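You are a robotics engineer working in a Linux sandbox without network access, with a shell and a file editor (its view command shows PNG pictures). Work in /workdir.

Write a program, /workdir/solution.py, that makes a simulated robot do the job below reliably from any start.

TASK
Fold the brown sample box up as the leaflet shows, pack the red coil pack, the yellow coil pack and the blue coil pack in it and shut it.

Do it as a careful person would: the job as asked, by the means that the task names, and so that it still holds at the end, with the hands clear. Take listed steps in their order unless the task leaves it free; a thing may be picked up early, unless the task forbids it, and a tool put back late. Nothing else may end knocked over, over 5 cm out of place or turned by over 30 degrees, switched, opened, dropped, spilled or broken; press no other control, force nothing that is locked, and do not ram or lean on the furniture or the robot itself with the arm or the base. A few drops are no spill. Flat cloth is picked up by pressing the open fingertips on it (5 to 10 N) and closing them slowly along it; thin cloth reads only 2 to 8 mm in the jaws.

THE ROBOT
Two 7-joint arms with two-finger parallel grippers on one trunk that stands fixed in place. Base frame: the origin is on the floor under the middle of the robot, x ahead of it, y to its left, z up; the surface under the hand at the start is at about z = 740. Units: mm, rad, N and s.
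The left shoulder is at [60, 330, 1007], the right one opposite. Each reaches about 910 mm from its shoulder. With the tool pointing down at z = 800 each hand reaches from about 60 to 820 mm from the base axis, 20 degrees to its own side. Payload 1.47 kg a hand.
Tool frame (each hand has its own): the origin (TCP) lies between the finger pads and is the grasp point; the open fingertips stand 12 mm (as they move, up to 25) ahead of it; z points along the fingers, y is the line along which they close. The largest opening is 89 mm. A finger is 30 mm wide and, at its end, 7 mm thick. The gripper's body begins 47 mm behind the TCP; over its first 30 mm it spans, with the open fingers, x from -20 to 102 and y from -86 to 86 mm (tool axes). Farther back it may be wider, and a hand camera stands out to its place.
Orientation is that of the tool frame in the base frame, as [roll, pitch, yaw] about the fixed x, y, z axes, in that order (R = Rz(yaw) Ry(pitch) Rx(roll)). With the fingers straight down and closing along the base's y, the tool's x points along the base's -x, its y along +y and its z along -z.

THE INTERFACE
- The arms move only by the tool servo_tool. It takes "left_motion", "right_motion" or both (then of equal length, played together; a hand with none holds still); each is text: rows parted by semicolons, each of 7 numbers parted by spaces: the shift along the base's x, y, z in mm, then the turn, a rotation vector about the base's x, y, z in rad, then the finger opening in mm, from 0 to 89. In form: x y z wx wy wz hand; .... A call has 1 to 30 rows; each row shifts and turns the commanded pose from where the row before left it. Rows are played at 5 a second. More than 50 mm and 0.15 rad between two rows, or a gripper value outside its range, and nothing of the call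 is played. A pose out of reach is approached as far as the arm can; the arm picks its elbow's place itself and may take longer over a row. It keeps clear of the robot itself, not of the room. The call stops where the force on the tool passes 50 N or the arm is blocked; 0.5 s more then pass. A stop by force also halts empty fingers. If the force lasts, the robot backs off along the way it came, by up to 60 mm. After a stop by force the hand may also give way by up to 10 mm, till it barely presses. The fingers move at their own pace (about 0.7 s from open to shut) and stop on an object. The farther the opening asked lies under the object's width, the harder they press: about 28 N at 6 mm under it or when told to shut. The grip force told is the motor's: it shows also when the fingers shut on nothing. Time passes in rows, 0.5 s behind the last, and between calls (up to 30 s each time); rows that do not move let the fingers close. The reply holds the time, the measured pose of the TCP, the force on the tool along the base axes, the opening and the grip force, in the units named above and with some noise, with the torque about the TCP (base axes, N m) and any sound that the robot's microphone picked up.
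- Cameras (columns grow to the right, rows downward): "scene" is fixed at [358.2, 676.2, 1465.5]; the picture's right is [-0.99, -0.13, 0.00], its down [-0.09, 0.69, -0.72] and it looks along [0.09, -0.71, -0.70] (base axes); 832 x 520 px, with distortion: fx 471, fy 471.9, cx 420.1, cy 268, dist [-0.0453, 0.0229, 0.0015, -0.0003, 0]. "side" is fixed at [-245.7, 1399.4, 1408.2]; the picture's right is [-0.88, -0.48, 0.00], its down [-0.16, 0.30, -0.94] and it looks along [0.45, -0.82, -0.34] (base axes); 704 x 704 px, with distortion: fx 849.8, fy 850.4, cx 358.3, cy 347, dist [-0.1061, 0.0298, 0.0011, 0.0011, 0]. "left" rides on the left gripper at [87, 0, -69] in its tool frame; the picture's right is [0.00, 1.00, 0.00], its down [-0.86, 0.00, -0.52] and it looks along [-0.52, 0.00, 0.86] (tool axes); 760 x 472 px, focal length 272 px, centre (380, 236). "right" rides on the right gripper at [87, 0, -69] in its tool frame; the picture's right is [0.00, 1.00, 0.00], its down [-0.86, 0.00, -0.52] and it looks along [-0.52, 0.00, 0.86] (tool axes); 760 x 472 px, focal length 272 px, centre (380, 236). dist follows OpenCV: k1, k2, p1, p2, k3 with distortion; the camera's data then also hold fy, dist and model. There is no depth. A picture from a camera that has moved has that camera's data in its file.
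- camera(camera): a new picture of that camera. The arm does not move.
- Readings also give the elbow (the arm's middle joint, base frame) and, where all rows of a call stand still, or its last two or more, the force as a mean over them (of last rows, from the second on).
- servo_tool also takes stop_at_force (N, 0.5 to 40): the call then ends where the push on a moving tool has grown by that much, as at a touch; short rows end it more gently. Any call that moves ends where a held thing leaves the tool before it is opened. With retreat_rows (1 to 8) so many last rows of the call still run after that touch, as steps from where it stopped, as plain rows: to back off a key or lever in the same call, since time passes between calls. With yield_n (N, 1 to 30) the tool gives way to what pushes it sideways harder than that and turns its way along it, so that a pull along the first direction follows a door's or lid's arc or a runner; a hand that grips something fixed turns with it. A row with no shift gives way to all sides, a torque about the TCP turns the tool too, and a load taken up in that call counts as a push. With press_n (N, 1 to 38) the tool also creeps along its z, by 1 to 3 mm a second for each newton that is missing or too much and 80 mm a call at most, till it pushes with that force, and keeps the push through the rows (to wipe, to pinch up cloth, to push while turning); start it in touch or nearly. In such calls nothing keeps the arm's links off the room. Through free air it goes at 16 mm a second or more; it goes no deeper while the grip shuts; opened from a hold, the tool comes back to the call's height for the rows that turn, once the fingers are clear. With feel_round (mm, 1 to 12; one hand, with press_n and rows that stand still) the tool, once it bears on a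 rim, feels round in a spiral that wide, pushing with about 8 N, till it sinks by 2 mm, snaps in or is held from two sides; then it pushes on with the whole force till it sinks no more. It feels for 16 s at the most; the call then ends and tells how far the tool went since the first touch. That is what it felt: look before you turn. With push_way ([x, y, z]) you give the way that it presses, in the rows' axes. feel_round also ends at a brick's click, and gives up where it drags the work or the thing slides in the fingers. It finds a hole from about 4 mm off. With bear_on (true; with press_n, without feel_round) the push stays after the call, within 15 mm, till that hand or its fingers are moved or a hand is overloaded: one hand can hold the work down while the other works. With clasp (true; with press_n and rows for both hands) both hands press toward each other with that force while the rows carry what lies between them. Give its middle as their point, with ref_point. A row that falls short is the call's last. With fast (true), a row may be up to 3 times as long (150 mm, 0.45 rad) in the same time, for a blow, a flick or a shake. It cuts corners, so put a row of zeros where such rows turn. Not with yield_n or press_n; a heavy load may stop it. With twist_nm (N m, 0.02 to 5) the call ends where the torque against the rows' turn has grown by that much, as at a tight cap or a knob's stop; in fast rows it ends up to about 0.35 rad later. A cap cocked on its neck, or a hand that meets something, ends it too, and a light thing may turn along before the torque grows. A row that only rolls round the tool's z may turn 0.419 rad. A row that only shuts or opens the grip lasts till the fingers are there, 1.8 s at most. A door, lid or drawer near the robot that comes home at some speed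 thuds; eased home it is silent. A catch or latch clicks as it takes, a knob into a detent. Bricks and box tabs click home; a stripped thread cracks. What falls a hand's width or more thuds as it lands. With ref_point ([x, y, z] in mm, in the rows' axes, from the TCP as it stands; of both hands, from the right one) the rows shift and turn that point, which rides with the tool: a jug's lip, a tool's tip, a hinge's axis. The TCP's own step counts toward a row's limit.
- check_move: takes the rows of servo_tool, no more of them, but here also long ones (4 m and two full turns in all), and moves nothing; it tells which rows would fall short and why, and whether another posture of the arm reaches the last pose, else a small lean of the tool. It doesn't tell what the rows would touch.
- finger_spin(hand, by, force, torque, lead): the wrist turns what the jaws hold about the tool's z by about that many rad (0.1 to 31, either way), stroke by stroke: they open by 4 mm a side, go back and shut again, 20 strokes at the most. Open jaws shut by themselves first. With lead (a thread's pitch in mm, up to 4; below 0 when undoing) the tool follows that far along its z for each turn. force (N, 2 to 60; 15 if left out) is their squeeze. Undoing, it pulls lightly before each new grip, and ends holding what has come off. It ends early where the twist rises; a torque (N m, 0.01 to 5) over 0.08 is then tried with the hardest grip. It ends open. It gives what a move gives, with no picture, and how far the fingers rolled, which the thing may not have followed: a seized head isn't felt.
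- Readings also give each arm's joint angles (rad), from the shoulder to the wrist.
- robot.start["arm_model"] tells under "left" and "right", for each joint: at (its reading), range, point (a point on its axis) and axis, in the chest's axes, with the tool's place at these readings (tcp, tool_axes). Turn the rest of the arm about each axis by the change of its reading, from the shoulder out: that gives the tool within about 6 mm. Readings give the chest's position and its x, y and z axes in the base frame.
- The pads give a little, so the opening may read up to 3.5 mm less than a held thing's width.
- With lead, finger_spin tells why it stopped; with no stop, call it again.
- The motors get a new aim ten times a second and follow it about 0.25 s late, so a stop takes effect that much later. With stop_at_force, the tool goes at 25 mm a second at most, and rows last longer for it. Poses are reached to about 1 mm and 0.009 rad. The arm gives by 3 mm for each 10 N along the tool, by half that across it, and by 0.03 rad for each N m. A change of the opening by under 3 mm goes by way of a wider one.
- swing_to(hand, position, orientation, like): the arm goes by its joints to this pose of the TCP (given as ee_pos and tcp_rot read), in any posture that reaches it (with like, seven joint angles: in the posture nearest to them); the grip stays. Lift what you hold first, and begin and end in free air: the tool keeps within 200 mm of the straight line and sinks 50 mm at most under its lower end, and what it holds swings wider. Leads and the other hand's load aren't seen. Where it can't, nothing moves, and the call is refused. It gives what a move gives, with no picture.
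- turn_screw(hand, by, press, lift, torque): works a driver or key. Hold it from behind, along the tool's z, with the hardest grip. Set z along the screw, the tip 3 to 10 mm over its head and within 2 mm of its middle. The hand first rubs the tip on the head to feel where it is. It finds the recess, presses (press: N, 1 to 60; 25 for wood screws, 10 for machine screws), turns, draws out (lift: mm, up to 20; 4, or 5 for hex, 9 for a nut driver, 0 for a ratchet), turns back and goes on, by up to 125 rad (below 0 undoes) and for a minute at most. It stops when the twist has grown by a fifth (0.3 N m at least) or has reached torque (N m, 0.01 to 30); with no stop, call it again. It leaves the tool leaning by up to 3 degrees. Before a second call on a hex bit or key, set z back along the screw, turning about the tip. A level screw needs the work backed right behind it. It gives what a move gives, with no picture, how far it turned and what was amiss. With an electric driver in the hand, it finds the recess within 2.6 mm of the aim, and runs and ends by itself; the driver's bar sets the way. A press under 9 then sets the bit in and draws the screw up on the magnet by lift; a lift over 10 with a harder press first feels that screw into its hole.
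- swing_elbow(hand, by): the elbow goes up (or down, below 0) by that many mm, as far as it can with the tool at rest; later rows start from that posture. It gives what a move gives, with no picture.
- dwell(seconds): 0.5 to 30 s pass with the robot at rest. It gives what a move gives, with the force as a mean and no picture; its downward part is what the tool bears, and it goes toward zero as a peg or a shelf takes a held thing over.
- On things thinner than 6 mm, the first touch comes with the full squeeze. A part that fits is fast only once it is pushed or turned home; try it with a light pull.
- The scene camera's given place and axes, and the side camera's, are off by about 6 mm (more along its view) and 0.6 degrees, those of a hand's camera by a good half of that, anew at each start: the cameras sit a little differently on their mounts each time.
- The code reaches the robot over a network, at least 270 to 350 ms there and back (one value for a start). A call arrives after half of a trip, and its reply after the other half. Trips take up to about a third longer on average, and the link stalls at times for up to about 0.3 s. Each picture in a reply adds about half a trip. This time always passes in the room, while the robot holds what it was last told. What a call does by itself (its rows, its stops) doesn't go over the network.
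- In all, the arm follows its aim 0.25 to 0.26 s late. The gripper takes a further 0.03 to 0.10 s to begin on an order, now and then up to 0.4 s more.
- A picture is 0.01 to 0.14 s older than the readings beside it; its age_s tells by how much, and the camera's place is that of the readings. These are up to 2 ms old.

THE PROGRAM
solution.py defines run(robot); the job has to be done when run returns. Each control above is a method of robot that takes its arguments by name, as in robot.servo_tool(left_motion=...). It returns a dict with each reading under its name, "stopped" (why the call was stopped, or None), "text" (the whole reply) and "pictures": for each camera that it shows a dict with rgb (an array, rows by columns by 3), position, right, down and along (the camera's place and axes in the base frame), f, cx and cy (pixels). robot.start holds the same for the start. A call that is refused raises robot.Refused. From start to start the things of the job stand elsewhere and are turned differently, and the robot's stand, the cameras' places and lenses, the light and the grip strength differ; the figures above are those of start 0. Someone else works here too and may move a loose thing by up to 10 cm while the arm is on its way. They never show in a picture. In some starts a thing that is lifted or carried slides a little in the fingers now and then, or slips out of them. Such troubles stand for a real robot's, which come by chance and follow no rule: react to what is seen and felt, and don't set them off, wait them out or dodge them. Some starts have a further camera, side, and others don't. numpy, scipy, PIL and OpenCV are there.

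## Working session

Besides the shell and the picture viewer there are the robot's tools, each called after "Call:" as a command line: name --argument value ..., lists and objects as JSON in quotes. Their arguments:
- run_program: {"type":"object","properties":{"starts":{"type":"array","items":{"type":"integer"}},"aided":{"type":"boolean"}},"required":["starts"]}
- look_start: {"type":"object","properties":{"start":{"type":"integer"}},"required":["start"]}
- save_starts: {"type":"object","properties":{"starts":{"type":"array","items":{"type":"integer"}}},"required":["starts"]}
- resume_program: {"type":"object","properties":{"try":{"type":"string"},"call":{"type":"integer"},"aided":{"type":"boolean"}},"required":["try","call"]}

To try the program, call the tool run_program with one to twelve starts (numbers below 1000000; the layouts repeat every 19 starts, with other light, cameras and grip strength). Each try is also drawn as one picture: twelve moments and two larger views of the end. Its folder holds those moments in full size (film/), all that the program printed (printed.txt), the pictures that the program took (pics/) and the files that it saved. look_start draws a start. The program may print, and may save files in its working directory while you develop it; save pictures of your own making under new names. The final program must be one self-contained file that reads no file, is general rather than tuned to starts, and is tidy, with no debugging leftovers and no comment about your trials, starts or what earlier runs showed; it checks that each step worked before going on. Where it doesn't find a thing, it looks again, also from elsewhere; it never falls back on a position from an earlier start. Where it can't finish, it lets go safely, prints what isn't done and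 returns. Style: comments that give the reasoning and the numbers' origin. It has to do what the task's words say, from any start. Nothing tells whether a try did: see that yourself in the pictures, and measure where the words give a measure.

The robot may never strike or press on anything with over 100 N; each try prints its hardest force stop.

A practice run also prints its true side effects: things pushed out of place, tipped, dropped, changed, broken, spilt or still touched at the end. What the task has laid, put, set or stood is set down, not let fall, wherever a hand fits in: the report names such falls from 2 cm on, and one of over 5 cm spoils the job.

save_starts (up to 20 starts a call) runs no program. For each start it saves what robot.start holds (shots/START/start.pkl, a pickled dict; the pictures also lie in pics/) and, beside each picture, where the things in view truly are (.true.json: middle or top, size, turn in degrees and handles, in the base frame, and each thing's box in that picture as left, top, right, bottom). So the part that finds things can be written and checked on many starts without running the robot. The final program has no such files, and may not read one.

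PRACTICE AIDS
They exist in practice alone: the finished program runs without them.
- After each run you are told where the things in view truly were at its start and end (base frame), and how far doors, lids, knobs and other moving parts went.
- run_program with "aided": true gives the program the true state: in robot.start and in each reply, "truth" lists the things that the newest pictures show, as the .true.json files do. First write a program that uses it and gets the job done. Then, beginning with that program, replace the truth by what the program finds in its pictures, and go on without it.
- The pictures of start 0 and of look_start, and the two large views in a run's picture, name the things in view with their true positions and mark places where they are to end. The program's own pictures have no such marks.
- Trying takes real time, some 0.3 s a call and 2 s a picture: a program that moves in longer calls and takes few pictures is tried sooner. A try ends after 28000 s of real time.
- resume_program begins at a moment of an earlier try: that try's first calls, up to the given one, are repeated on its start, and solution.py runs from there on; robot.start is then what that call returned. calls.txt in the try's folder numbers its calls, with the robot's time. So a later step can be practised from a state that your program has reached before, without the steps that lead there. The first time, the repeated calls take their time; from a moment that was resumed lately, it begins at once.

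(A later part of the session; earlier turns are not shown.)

View /workdir/pics/m.png

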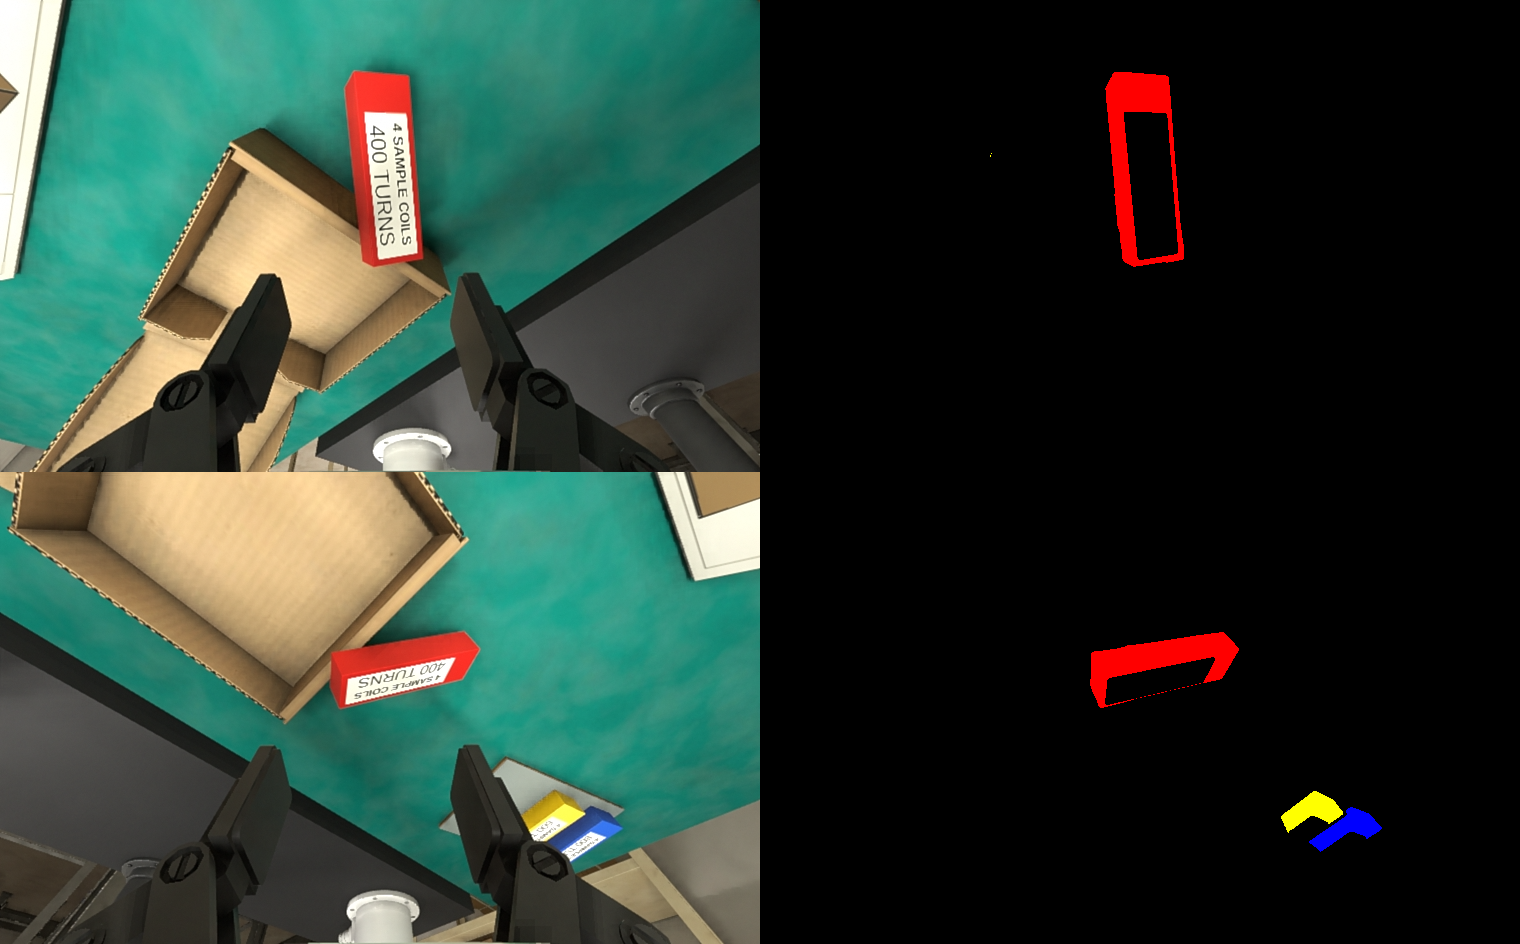

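```bash
cd /workdir && wc -l src/*.py && cat mk.sh && cat src/10_box.py src/30_arms.py
```

```text
  119 src/10_box.py
  343 src/20_vision.py
  141 src/30_arms.py
   82 src/40_plan.py
  857 src/50_job.py
 1542 total
#!/bin/bash
# ./mk.sh [harness files]: src/*.py + extras -> solution.py
cd /workdir; cat src/*.py "$@" > solution.py; python3 -m py_compile solution.py; wc -l solution.py
"""Fold the sample box as its leaflet shows, pack the three coil packs in it and shut it.

The leaflet's steps: 2 sides up, 3 front ears in, 4 front wall up, 5 inner wall rolled over
until its tabs are in their slots, 6 back ears in, 7 back wall up, 8 wings and flap of the lid
folded, 9 lid shut with wings and flap inside.

The box is followed with a model of its hinged panels, whose outline is fitted to the edges
between brown card and green table in the pictures. Units are mm, degrees, N and s.
"""
from collections import namedtuple

import cv2
import numpy as np
from scipy.optimize import least_squares
from scipy.spatial.transform import Rotation

X, Y, Z = np.eye(3)
HANDS = ('left', 'right')
TABLE = 740.0


class Failed(Exception):
    """A step could not be done; the text says why."""


def turn(axis, degrees):
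    """Rotation matrix about a unit axis."""
    return cv2.Rodrigues(np.radians(degrees) * np.asarray(axis, float))[0]


def tool_axes(attitude):
    """Axes with z pointing down, turned by a yaw and then leaned toward x and y."""
    yaw, lean_x, lean_y = attitude
    return turn((-lean_y, lean_x, 0), 1) @ turn(Z, yaw) @ np.diag([1.0, -1.0, -1.0])


def cos(degrees):
    return np.cos(np.radians(degrees))


def sin(degrees):
    return np.sin(np.radians(degrees))


# ---------------------------------------------------------------------------------------------
# The box. Its frame has the origin on the table under the middle of the floor, u toward the
# right side and v toward the lid. All sizes are measured on the flat blank.

CARD = 3.0                                    # thickness; the creases turn about its middle
SIDE_U, WING_U, EAR_V = 86.5, 82.2, 88.1
FRONT_V, TOP_V, INNER_V, INNER_END, TAB_END = -91.6, -139.6, -146.5, -192.1, -195.1
BACK_V, LID_V, FLAP_V, FLAP_END = 91.7, 139.1, 312.1, 350.6
SIDE_END, WING_END, FRONT_EAR_END, BACK_EAR_END = 134.0, 121.4, -148.0, 142.3
SIGN = {'left': -1, 'right': 1}


def panel_table():
    """name: (parent, point on the crease, direction away from the crease, convex outline)."""
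    def across(half):
        return half + [(-u, v) for u, v in half[::-1]]

    # Floor and back wall both turn about the back crease, so that either may lie on the table.
    panels = {
        'floor': (None, (0, BACK_V), -Y, across([(SIDE_U, FRONT_V), (SIDE_U, BACK_V)])),
        'front wall': ('floor', (0, FRONT_V), -Y, across([(87, FRONT_V), (87, TOP_V)])),
        'wall top': ('front wall', (0, TOP_V), -Y, across([(87, TOP_V), (87, INNER_V)])),
        'inner wall': ('wall top', (0, INNER_V), -Y, across([(83, INNER_V), (80.5, INNER_END)])),
        'back wall': (None, (0, BACK_V), Y, across([(86, BACK_V), (86, LID_V)])),
        'lid': ('back wall', (0, LID_V), Y, across([(WING_U, LID_V), (WING_U, FLAP_V)])),
        'flap': ('lid', (0, FLAP_V), Y, across([(76, FLAP_V), (65, FLAP_END)])),
    }
    for side, s in SIGN.items():
        outlines = {
            'side': [(SIDE_U, -EAR_V), (SIDE_END, -EAR_V), (SIDE_END, EAR_V), (SIDE_U, EAR_V)],
            'front ear': [(89, -EAR_V), (132, -EAR_V), (132, -127.5), (122, FRONT_EAR_END),
                          (89, FRONT_EAR_END)],
            'back ear': [(89, EAR_V), (132, EAR_V), (132, 122), (122, BACK_EAR_END),
                         (89, BACK_EAR_END)],
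            'wing': [(WING_U, 145), (90, 148), (100, 155), (110, 168), (WING_END, 188),
                     (WING_END, 289), (WING_U, 303.5)],
            'tab': [(30, INNER_END), (63, INNER_END), (63, TAB_END), (30, TAB_END)],
        }
        creases = {
            'side': ('floor', (s * SIDE_U, 0), s * X),
            'front ear': (side + ' side', (0, -EAR_V), -Y),
            'back ear': (side + ' side', (0, EAR_V), Y),
            'wing': ('lid', (s * WING_U, 0), s * X),
            'tab': ('inner wall', (0, INNER_END), -Y),
        }
        for part, outline in outlines.items():
            panels[side + ' ' + part] = (*creases[part], [(s * u, v) for u, v in outline])
    return panels


PANELS = panel_table()
CORNERS = [np.array([(u, v, z) for z in (0, CARD) for u, v in panel[3]], float)
           for panel in PANELS.values()]
PLACE = ('x', 'y', 'yaw')


def panel_frames(state):
    """For each panel, the rotation and shift from the flat blank's coordinates to the base's.

    A state holds the box's place, its creases' angles, the cameras' errors and the table's map."""
    frames = {None: (turn(Z, state['yaw']), np.array([state['x'], state['y'], TABLE]))}
    for name, (parent, (u, v), out, _) in PANELS.items():
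        R, t = frames[parent]
        crease = np.array([u, v, CARD / 2])
        fold = turn((out[1], -out[0], 0), state[name])
        frames[name] = (R @ fold, t + R @ (crease - fold @ crease))
    return frames


def box_corners(state):
    """The corners of all panels in the base frame, one array a panel."""
    frames = panel_frames(state)
    return [corners @ frames[name][0].T + frames[name][1] for name, corners in zip(PANELS, CORNERS)]


# ---------------------------------------------------------------------------------------------
# Moving. A pose is (x, y, z of the TCP, yaw, lean toward x, lean toward y, opening): the yaw is
# the side that the hand's camera is on, and the lean is the wrist's away from the vertical.

OPEN = 89.0
SHOULDER = {'left': np.array([60.0, 330.0]), 'right': np.array([60.0, -330.0])}


def tips_ahead(opening):
    """The fingers swing on 55 mm links: their tips are 12 mm ahead of the TCP open, 25 mm shut."""
    return np.sqrt(55.0 ** 2 - (opening / 2 - 9.0) ** 2) - 30.0


def bearing(hand, point):
    """The direction from a shoulder to a point; the wrist turns 178 degrees either way from it."""
    x, y = point[:2] - SHOULDER[hand]
    return np.degrees(np.arctan2(y, x))


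class Arms:
    """Moves both hands through poses, and keeps their newest readings and the clicks heard."""

    def __init__(self, robot):
        self.robot, self.reading, self.clicks, self.aim = robot, robot.start, 0, {}
        self.offset = dict.fromkeys(HANDS, np.zeros(3))     # of each arm's readings from the truth
        for hand in HANDS:
            wrist = -SIGN[hand] * np.degrees(self.reading[hand + '_joint angles'][6])
            yaw = bearing(hand, self.tcp(hand)) + wrist
            self.aim[hand] = np.array([0, 0, 0, yaw, 0, 0, OPEN])
            self.sync(hand)

    def tcp(self, hand):
        return self.reading[hand + '_ee_pos'] + self.offset[hand]

    def axes(self, hand):
        return Rotation.from_euler('xyz', self.reading[hand + '_tcp_rot']).as_matrix()

    def force(self, hand):
        return np.array(self.reading[hand + '_contact_force'], float)

    def opening(self, hand):
        return float(self.reading[hand + '_opening'])

    def sync(self, hand):
        """Take the measured pose as the one that the next rows start from."""
        axes, old = self.axes(hand), self.aim[hand]
        lean = -axes[:2, 2] * np.degrees(1 / np.sinc(np.arccos(np.clip(-axes[2, 2], -1, 1)) / np.pi))
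        x = turn((lean[1], -lean[0], 0), 1) @ axes[:, 0]
        yaw = old[3] + (np.degrees(np.arctan2(x[1], x[0])) - old[3] + 180) % 360 - 180
        self.aim[hand] = np.r_[self.tcp(hand), yaw, lean, old[6]]

    def note(self, reply):
        self.reading = reply
        heard = [line for line in reply['text'].splitlines() if line.startswith('heard')]
        self.clicks += ''.join(heard).count('click')

    def wait(self, seconds):
        self.note(self.robot.dwell(seconds=seconds))

    def move(self, step=40.0, settle=0, carry=False, **named):
        """Move through the poses given as left= and right=, by at most `step` mm a row, and then
        stand for `settle` rows. Other arguments go to servo_tool. Tells whether it was stopped."""
        ways = {hand: np.atleast_2d(named.pop(hand)) for hand in HANDS if hand in named}
        track = {hand: [self.aim[hand]] for hand in ways}
        for i in range(max(map(len, ways.values()))):
            goals = {hand: way[min(i, len(way) - 1)] for hand, way in ways.items()}
            changes = [goals[hand] - track[hand][-1] for hand in ways]
            count = int(max(max(np.linalg.norm(d[:3]) / step, (abs(d[3]) + np.hypot(*d[4:6])) / 7.5)
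                            for d in changes) + 0.999) or 1
            for hand, change in zip(ways, changes):
                track[hand] += [goals[hand] - np.r_[change[:6], 0] * (1 - j / count)
                                for j in range(1, count + 1)]
        track = {hand: poses + poses[-1:] * settle for hand, poses in track.items()}
        done, total = 0, len(next(iter(track.values()))) - 1
        while done < total:
            chunk = {hand: poses[done:done + 31] for hand, poses in track.items()}
            self.note(self.robot.servo_tool(
                **{hand + '_motion': self.rows(poses) for hand, poses in chunk.items()}, **named))
            text, stopped = self.reading['text'], self.reading['stopped']
            for hand in ways:
                self.aim[hand] = chunk[hand][-1]
                if stopped or 'press_n' in named or 'out of reach' in text:
                    self.sync(hand)
            if stopped and 'held thing left' in text and not carry and not named:
                # Card that springs away from between the fingers is no loss: go on.
                row = done + int(text.split('stopped in row ')[1].split()[0])
                return self.move(step=45, **{h: track[h][min(row, total):] for h in ways})
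            if stopped and 'passed its limit' in text:
                raise Failed('the hand ran against something')
            if stopped:
                return True
            if 'out of reach' in text and self.off({h: chunk[h][-1] for h in ways}) > 12:
                raise Failed('the hand cannot reach its place')
            done += 30
        return False

    @staticmethod
    def rows(poses):
        rows = []
        for a, b in zip(poses, poses[1:]):
            twist = Rotation.from_matrix(tool_axes(b[3:6]) @ tool_axes(a[3:6]).T).as_rotvec()
            rows.append(' '.join('%.5f' % value for value in np.r_[b[:3] - a[:3], twist, b[6]]))
        return ';'.join(rows)

    def place(self, step=40.0, **ways):
        """Move through free air, then take out what is left of the servo's error."""
        self.move(step=step, settle=2, **ways)
        goals = {hand: np.atleast_2d(way)[-1] for hand, way in ways.items()}
        for _ in range(2):
            for hand in goals:
                self.sync(hand)
            if self.off(goals) < 0.5:
                return
            self.move(step=10, settle=2, **goals)
        if self.off(goals) > 4:
            raise Failed('the hand cannot reach its place')

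    def off(self, goals):
        return max(np.linalg.norm(self.tcp(hand) - goal[:3]) for hand, goal in goals.items())

    def straighten(self, hand):
        """In free air, bring the elbow back into the upright plane through shoulder and hand.
        It drifts out of that plane, and then winds the first joint up as it passes the shoulder."""
        joints = np.degrees(self.reading[hand + '_joint angles'])
        if abs(joints[2]) > 20:
            toward, (elbow, wrist) = bearing(hand, self.tcp(hand)), joints[[3, 5]]
            like = (SIGN[hand] * toward, 180 - elbow - wrist, 0, elbow, 0, wrist,
                    SIGN[hand] * (toward - self.aim[hand][3]))
            self.note(self.robot.swing_to(hand=hand, position=list(self.reading[hand + '_ee_pos']),
                                          orientation=list(self.reading[hand + '_tcp_rot']),
                                          like=np.radians(like).tolist()))
            self.sync(hand)

    def shifted(self, hand, by=(0, 0, 0), opening=None):
        aim = self.aim[hand]
        return np.r_[aim[:3] + by, aim[3:6], aim[6] if opening is None else opening]

    def grip(self, hand, opening):
        self.move(settle=3, **{hand: self.shifted(hand, opening=opening)})
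```

```bash
cd /workdir && cat src/20_vision.py
```

```text
# ---------------------------------------------------------------------------------------------
# Seeing. Shapes are compared as shadows: what they hide of the table, seen from the camera.

CELL = 3.0                                    # mm a cell, in maps of the table
MAP_X, MAP_Y = np.arange(0, 1050, CELL), np.arange(-750, 900, CELL)
MAP_POINTS = np.stack(np.broadcast_arrays(MAP_X[None], MAP_Y[:, None], TABLE), -1)
# A camera's errors: turn (degrees) and shift (mm) on its mount, with the spreads that the robot's
# description gives; how far edges seem to swell (pixels); and its arm's offset in x and y (mm).
CAMERA_SPREAD = {'scene': np.array([0.6] * 3 + [6.0] * 3 + [0.7, 0.1, 0.1]),
                 **{hand: np.array([0.35] * 3 + [3.5] * 3 + [0.7, 1.0, 1.0]) for hand in HANDS}}


def is_table(rgb):
    r, g, b = np.moveaxis(rgb, -1, 0)
    return (g - r > 0.25 * (g + r) + 4) & (b < 1.4 * g)


def is_card(rgb):
    r, g, b = np.moveaxis(rgb, -1, 0)
    return (r > 0.95 * g) & (r < 2 * g) & (r - b > 0.12 * (r + b) + 7)


def cells(points):
    """Column and row in a map of the table."""
    return (points[..., :2] - (MAP_X[0], MAP_Y[0])) / CELL


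def read_map(values, points):
    column, row = np.moveaxis(np.round(cells(points)).astype(int), -1, 0)
    return values[np.clip(row, 0, len(MAP_Y) - 1), np.clip(column, 0, len(MAP_X) - 1)]


def painted(shapes):
    """A map that is 1 within any of these convex sets of points."""
    mask = np.zeros(MAP_POINTS.shape[:2], np.uint8)
    for points in shapes:
        hull = cv2.convexHull(np.round(cells(points) * 16).astype(np.int32))
        cv2.fillConvexPoly(mask, hull, 1, shift=4)
    return mask


class View:
    """One picture and the camera that took it."""

    def __init__(self, camera, picture):
        self.camera = camera
        self.rgb = cv2.GaussianBlur(np.asarray(picture['rgb'], np.float32), (0, 0), 0.6)
        if camera in HANDS:
            self.rgb[int(0.86 * len(self.rgb)):] = 0          # the gripper's own body
        self.position = np.array(picture['position'], float)
        self.axes = np.array([picture[key] for key in ('right', 'down', 'along')], float)
        self.focal = np.array([picture['f'], picture.get('fy', picture['f'])])
        self.centre = np.array([picture['cx'], picture['cy']])
        self.dist = np.array(picture.get('dist', np.zeros(5)), float)

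    def mounted(self, state):
        """The camera's true place and axes."""
        error = state[self.camera]
        return (self.position + error[3:6] @ self.axes + (*error[7:], 0),
                cv2.Rodrigues(np.radians(error[:3]))[0] @ self.axes)

    def pixels(self, state, points):
        position, axes = self.mounted(state)
        p = (points - position) @ axes.T
        depth = np.maximum(p[..., 2], 1.0)
        x, y = np.clip(p[..., 0] / depth, -3, 3), np.clip(p[..., 1] / depth, -3, 3)
        k1, k2, p1, p2, k3 = self.dist
        r2 = x * x + y * y
        radial = 1 + r2 * (k1 + r2 * (k2 + r2 * k3))
        bent = np.stack([x * radial + 2 * p1 * x * y + p2 * (r2 + 2 * x * x),
                         y * radial + 2 * p2 * x * y + p1 * (r2 + 2 * y * y)], -1)
        return np.where(p[..., 2:] > 1, bent * self.focal + self.centre, -1e4)

    def colours(self, pixels):
        """Colours at a 2-D array of pixels; black, which is no class, outside the picture."""
        return cv2.remap(self.rgb, pixels.astype(np.float32), None, cv2.INTER_LINEAR)

    def shadow(self, state, points):
        position, _ = self.mounted(state)
        height = position[2] - TABLE
        drop = np.maximum(position[2] - points[..., 2:], 0.1 * height)
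        flat = position + (points - position) * height / drop
        flat[..., 2] = TABLE
        return flat

    def on_table(self, state, pixels):
        """The points of the table that lie behind these pixels."""
        position, axes = self.mounted(state)
        rays = cv2.undistortPoints(((pixels - self.centre) / self.focal)[:, None], np.eye(3), self.dist)
        rays = np.c_[rays[:, 0], np.ones(len(pixels))] @ axes
        return position + rays * (position[2] - TABLE) / np.maximum(-rays[:, 2:], 0.05)

    def table_map(self, state):
        """The picture as if painted on the table."""
        return self.colours(self.pixels(state, MAP_POINTS))


def silhouette(state, view):
    """Points along the box's outline against the table: their panels, their places on the flat
    blank, and their pixels with the outward direction there."""
    rims, parts = [], []
    for k, corners in enumerate(box_corners(state)):
        flat = view.shadow(state, corners)
        first = cv2.convexHull(flat[:, :2].astype(np.float32), returnPoints=False)[:, 0]
        second = np.roll(first, -1)
        along = flat[second] - flat[first]
        along /= np.linalg.norm(along, axis=1, keepdims=True) + 1e-9
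        outward = np.cross(along, Z)
        rims.append((outward, (outward * flat[first]).sum(1)))
        for i, j, a, n in zip(first, second, along, outward):
            count = int(np.linalg.norm(corners[j] - corners[i]) / 4)
            if count:
                share = (np.arange(count)[:, None] + 0.5) / count
                parts.append((np.full(count, k),
                              CORNERS[k][i] + share * (CORNERS[k][j] - CORNERS[k][i]),
                              corners[i] + share * (corners[j] - corners[i]),
                              np.tile(a, (count, 1)), np.tile(n, (count, 1))))
    panel, local, points, along, outward = map(np.concatenate, zip(*parts))
    flat = view.shadow(state, points)
    # Only edges with 4 mm of table beside them count, which leaves out creases and slits.
    probes = flat + outward * np.array([0.2, 2.0, 4.0])[:, None, None]
    free = ~np.any([(probes @ normals.T < offsets).all(-1) for normals, offsets in rims], (0, 1))
    free &= read_map(state['table'], probes[-1]) > 0
    pixel = view.pixels(state, flat)
    tangent = view.pixels(state, flat + along) - pixel
    normal = tangent[:, ::-1] * (1, -1) / (np.linalg.norm(tangent, axis=1, keepdims=True) + 1e-9)
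    normal *= np.sign(((view.pixels(state, flat + outward) - pixel) * normal).sum(1))[:, None]
    free &= ((pixel > 4) & (pixel < np.array(view.rgb.shape[1::-1]) - 5)).all(1)
    return panel[free], local[free], pixel[free], normal[free]


def edge_marks(state, view, reach):
    """The silhouette's points for which card meets table within `reach` pixels, and where."""
    panel, local, pixel, normal = silhouette(state, view)
    if not len(panel):
        return panel, local, pixel, normal
    steps = np.arange(-reach - 3, reach + 3.1, 0.5)
    rgb = view.colours(pixel[:, None] + steps[:, None] * normal[:, None])
    green = rgb[..., 1] - rgb[..., 0]
    slope = green[:, 2:] - green[:, :-2]
    middle = slope[:, 5:-5]
    peak = (middle >= slope[:, 4:-6]) & (middle >= slope[:, 6:-4])
    strength = middle * (peak & is_card(rgb[:, :-12]) & is_table(rgb[:, 12:]))
    strength = strength / (1 + np.abs(steps[6:-6]) / reach)
    rows, best = np.arange(len(panel)), strength.argmax(1)
    a, b, c = (slope[rows, best + 5 + d] for d in (-1, 0, 1))
    offset = steps[best + 6] + 0.25 * (c - a) / np.maximum(2 * b - a - c, 1e-3)
    found = strength[rows, best] > 3
    return panel[found], local[found], (pixel + offset[:, None] * normal)[found], normal[found]


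def misses(state, views, marks):
    """How many pixels the model's outline lies outside each marked edge."""
    frames = panel_frames(state)
    R, t = (np.array([frames[name][i] for name in PANELS]) for i in (0, 1))
    result = []
    for view, (panel, local, pixel, normal) in zip(views, marks):
        points = np.einsum('nij,nj->ni', R[panel], local) + t[panel]
        result.append(((view.pixels(state, points) - pixel) * normal).sum(1) + state[view.camera][6])
    return np.concatenate(result)


def fit(state, views, spreads, reaches=(10, 5, 2.5)):
    """Fit the entries named in `spreads`, each tied to its old value by that much."""
    old = np.hstack([state[key] for key in spreads])
    scale = np.hstack(list(spreads.values()))
    ends = np.cumsum([np.size(spread) for spread in spreads.values()])

    def changed(p):
        parts = np.split(old + p * scale, ends[:-1])
        return {**state, **{key: v if len(v) > 1 else v[0] for key, v in zip(spreads, parts)}}

    p = np.zeros(len(old))
    for reach in reaches:
        marks = [edge_marks(changed(p), view, reach) for view in views]
        for _ in range(3):
            miss = misses(changed(p), views, marks)
            slopes = np.array([misses(changed(p + d), views, marks) - miss
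                               for d in np.eye(len(p)) * 0.01]) / 0.01
            # Cauchy weights, so that an edge of something else counts for little.
            weighted = slopes / (1 + (miss / (0.25 * reach)) ** 2)
            p -= np.linalg.solve(weighted @ slopes.T + np.eye(len(p)), weighted @ miss + p)
    return changed(p)


def agreement(state, views, panels=PANELS):
    """Counts of outline points of these panels that the pictures confirm and contradict."""
    chosen = [k for k, name in enumerate(PANELS) if name in panels]
    confirmed = contradicted = 0
    for view in views:
        panel, _, pixel, normal = silhouette(state, view)
        own = np.isin(panel, chosen)
        if own.any():
            rgb = view.colours(pixel[own, None] + np.array([[-2.5], [2.5]]) * normal[own, None])
            card, table = is_card(rgb), is_table(rgb)
            confirmed += (card[:, 0] & table[:, 1]).sum()
            contradicted += (table[:, 0] | card[:, 1]).sum()
    return int(confirmed), int(contradicted)


def evidence(state, view):
    """A map that speaks for the box where it is positive and against it where negative.

    Table that shows rules the box out, while other things than the box may be brown."""
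    rgb = view.table_map(state)
    return ((0.5 * is_card(rgb) - is_table(rgb)) * state['table']).astype(np.float32)


def shade(state, view):
    return painted([view.shadow(state, corners) for corners in box_corners(state)])


def scan(state, views, choices):
    """Of these sets of angles, the one that suits the pictures best; the old one if none is better."""
    maps = [evidence(state, view) for view in views]

    def score(choice):
        return (sum((shade({**state, **choice}, view) * m).sum() for view, m in zip(views, maps))
                - 0.1 * sum(abs(angle - state[name]) for name, angle in choice.items()))

    return {**state, **max([{}, *choices], key=score)}


def search(state, views, yaws, radius):
    """The place within `radius` where the box as it is folded suits the pictures best."""
    maps = [evidence(state, view) for view in views]
    shifts = np.arange(-int(radius / CELL), int(radius / CELL) + 1)
    best, found = -np.inf, state
    for yaw in yaws:
        score = 0
        for view, m in zip(views, maps):
            # Card must lie just inside the outline and table just outside it.
            inside = shade({**state, 'yaw': yaw}, view)
            band = np.ones((9, 9), np.uint8)
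            pattern = 2.0 * inside - cv2.dilate(inside, band) - cv2.erode(inside, band)
            left, top, width, height = cv2.boundingRect(cv2.dilate(inside, band))
            around = np.pad(m, shifts[-1])[top:top + height + 2 * shifts[-1],
                                           left:left + width + 2 * shifts[-1]]
            pattern = pattern[top:top + height, left:left + width].astype(np.float32)
            score = score + cv2.matchTemplate(around, pattern, cv2.TM_CCORR)
        row, column = np.unravel_index(score.argmax(), score.shape)
        if score[row, column] > best:
            best = score[row, column]
            found = {**state, 'yaw': yaw, 'x': state['x'] + shifts[column] * CELL,
                     'y': state['y'] + shifts[row] * CELL}
    return found


def first_guess():
    """A flat blank in the middle of an endless table, and cameras as they are given."""
    return {'x': 450.0, 'y': 100.0, 'yaw': 0.0, **dict.fromkeys(PANELS, 0.0),
            **{camera: np.zeros(9) for camera in CAMERA_SPREAD},
            'table': np.ones(MAP_POINTS.shape[:2], np.uint8)}


def room_map(free):
    """The distance to the nearest place that is not free; below zero within such places."""
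    free = free.astype(np.uint8)
    return CELL * (cv2.distanceTransform(free, cv2.DIST_L2, 3)
                   - cv2.distanceTransform(1 - free, cv2.DIST_L2, 3))


Pack = namedtuple('Pack', 'pose width misfit')
PACK_LENGTH, PACK_WIDTH, PACK_HEIGHT = 110.0, 34.0, 22.0
BOARD = 6.0                                   # thickness of the board that the packs lie on
PACK_COLOURS = {
    'red': lambda r, g, b: (r > 1.9 * g + 8) & (g < 1.5 * b + 8),
    'yellow': lambda r, g, b: (b < 0.5 * g - 5) & (g > 0.7 * r) & (g < 1.1 * r),
    'blue': lambda r, g, b: (b > 1.45 * g + 4) & (b > 1.7 * r),
}
COMPASS = np.arange(0, 360, 10)
WAYS = np.array([cos(COMPASS), sin(COMPASS), 0 * COMPASS])


def pack_shadow(state, view, colour):
    """The points of the table behind a pack's coloured pixels, or None. The colour runs all round
    the white label, so these points' convex hull is the pack's shadow."""
    mask = PACK_COLOURS[colour](*np.moveaxis(view.rgb, -1, 0)).astype(np.uint8)
    mask = cv2.morphologyEx(mask, cv2.MORPH_OPEN, np.ones((2, 2), np.uint8))
    if len(rows) < 30:
        return None
    points = view.on_table(state, np.c_[columns, rows] - 0.5)
    label = cv2.connectedComponents(mask)[1][rows, columns] * read_map(state['table'], points)
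    sizes = np.bincount(label, minlength=2)
    sizes[0] = 0
    if sizes.max() < 30:
        return None
    middle = points[label == sizes.argmax()].mean(0)
    near = np.linalg.norm(points - middle, axis=1) < 1.4 * PACK_LENGTH
    return points[near & (sizes[label] > 0.01 * sizes.max())]


def block_misses(state, view, extent, pose, width):
    """How far a block's shadow exceeds this extent in each direction. The block's pose is the
    middle of its top and the attitude of a hand that grips it across this width."""
    block = np.array([(a * PACK_LENGTH / 2, b * width / 2, c * (PACK_WIDTH + PACK_HEIGHT - width))
                      for a in (-1, 1) for b in (-1, 1) for c in (0, 1)])
    return (view.shadow(state, block @ tool_axes(pose[3:]).T + pose[:3]) @ WAYS).max(0) - extent


def find_pack(state, view, colour):
    """The pack of this colour, taken to lie level on its face or its edge; or None."""
    points = pack_shadow(state, view, colour)
    if points is None:
        return None
    extent = (points @ WAYS).max(0)
    # What shows round the pack tells whether it lies on the table, in the box or on the board.
    around = view.colours(view.pixels(state, points[(points @ WAYS).argmax(0)] + 4 * WAYS.T)[None])
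    base = 0.0 if is_table(around).mean() > 0.7 else CARD if is_card(around).mean() > 0.5 else BOARD
    start = [*points.mean(0)[:2], COMPASS[np.argmin(extent + np.roll(extent, len(extent) // 2))] + 90]

    def fitted(width):
        def pose(p):
            return np.array([p[0], p[1], TABLE + base + PACK_WIDTH + PACK_HEIGHT - width, p[2], 0, 0])

        result = least_squares(lambda p: block_misses(state, view, extent, pose(p), width), start,
                               loss='soft_l1')
        return Pack(pose(result.x), width, np.sqrt(np.mean(result.fun ** 2)))

    flat, on_edge = fitted(PACK_WIDTH), fitted(PACK_HEIGHT)
    return on_edge if on_edge.misfit < 0.6 * flat.misfit else flat


def find_leaning_pack(state, views, colour, guess):
    """The pack that lies at any height and lean near this pose, from several pictures; or None."""
    shadows = [(view, pack_shadow(state, view, colour)) for view in views]
    extents = [(view, (points @ WAYS).max(0)) for view, points in shadows if points is not None]
    if len(extents) < 2:
        return None

    def residuals(pose, width):
        miss = np.hstack([block_misses(state, *seen, pose, width) for seen in extents])
        return np.where(miss > 0, 0.5 * miss, miss)           # a wall may hide a part of the pack

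    fits = [(least_squares(residuals, guess + (0, 0, 15, 0, *lean), loss='soft_l1', args=(width,)),
             width) for width in (PACK_WIDTH, PACK_HEIGHT)
            for lean in ((20, 0), (-20, 0), (0, 20), (0, -20))]
    packs = [Pack(result.x, width, np.sqrt(np.mean(result.fun ** 2))) for result, width in fits
             if np.hypot(*result.x[4:]) < 47]
    return min(packs, key=lambda pack: pack.misfit, default=None)
```

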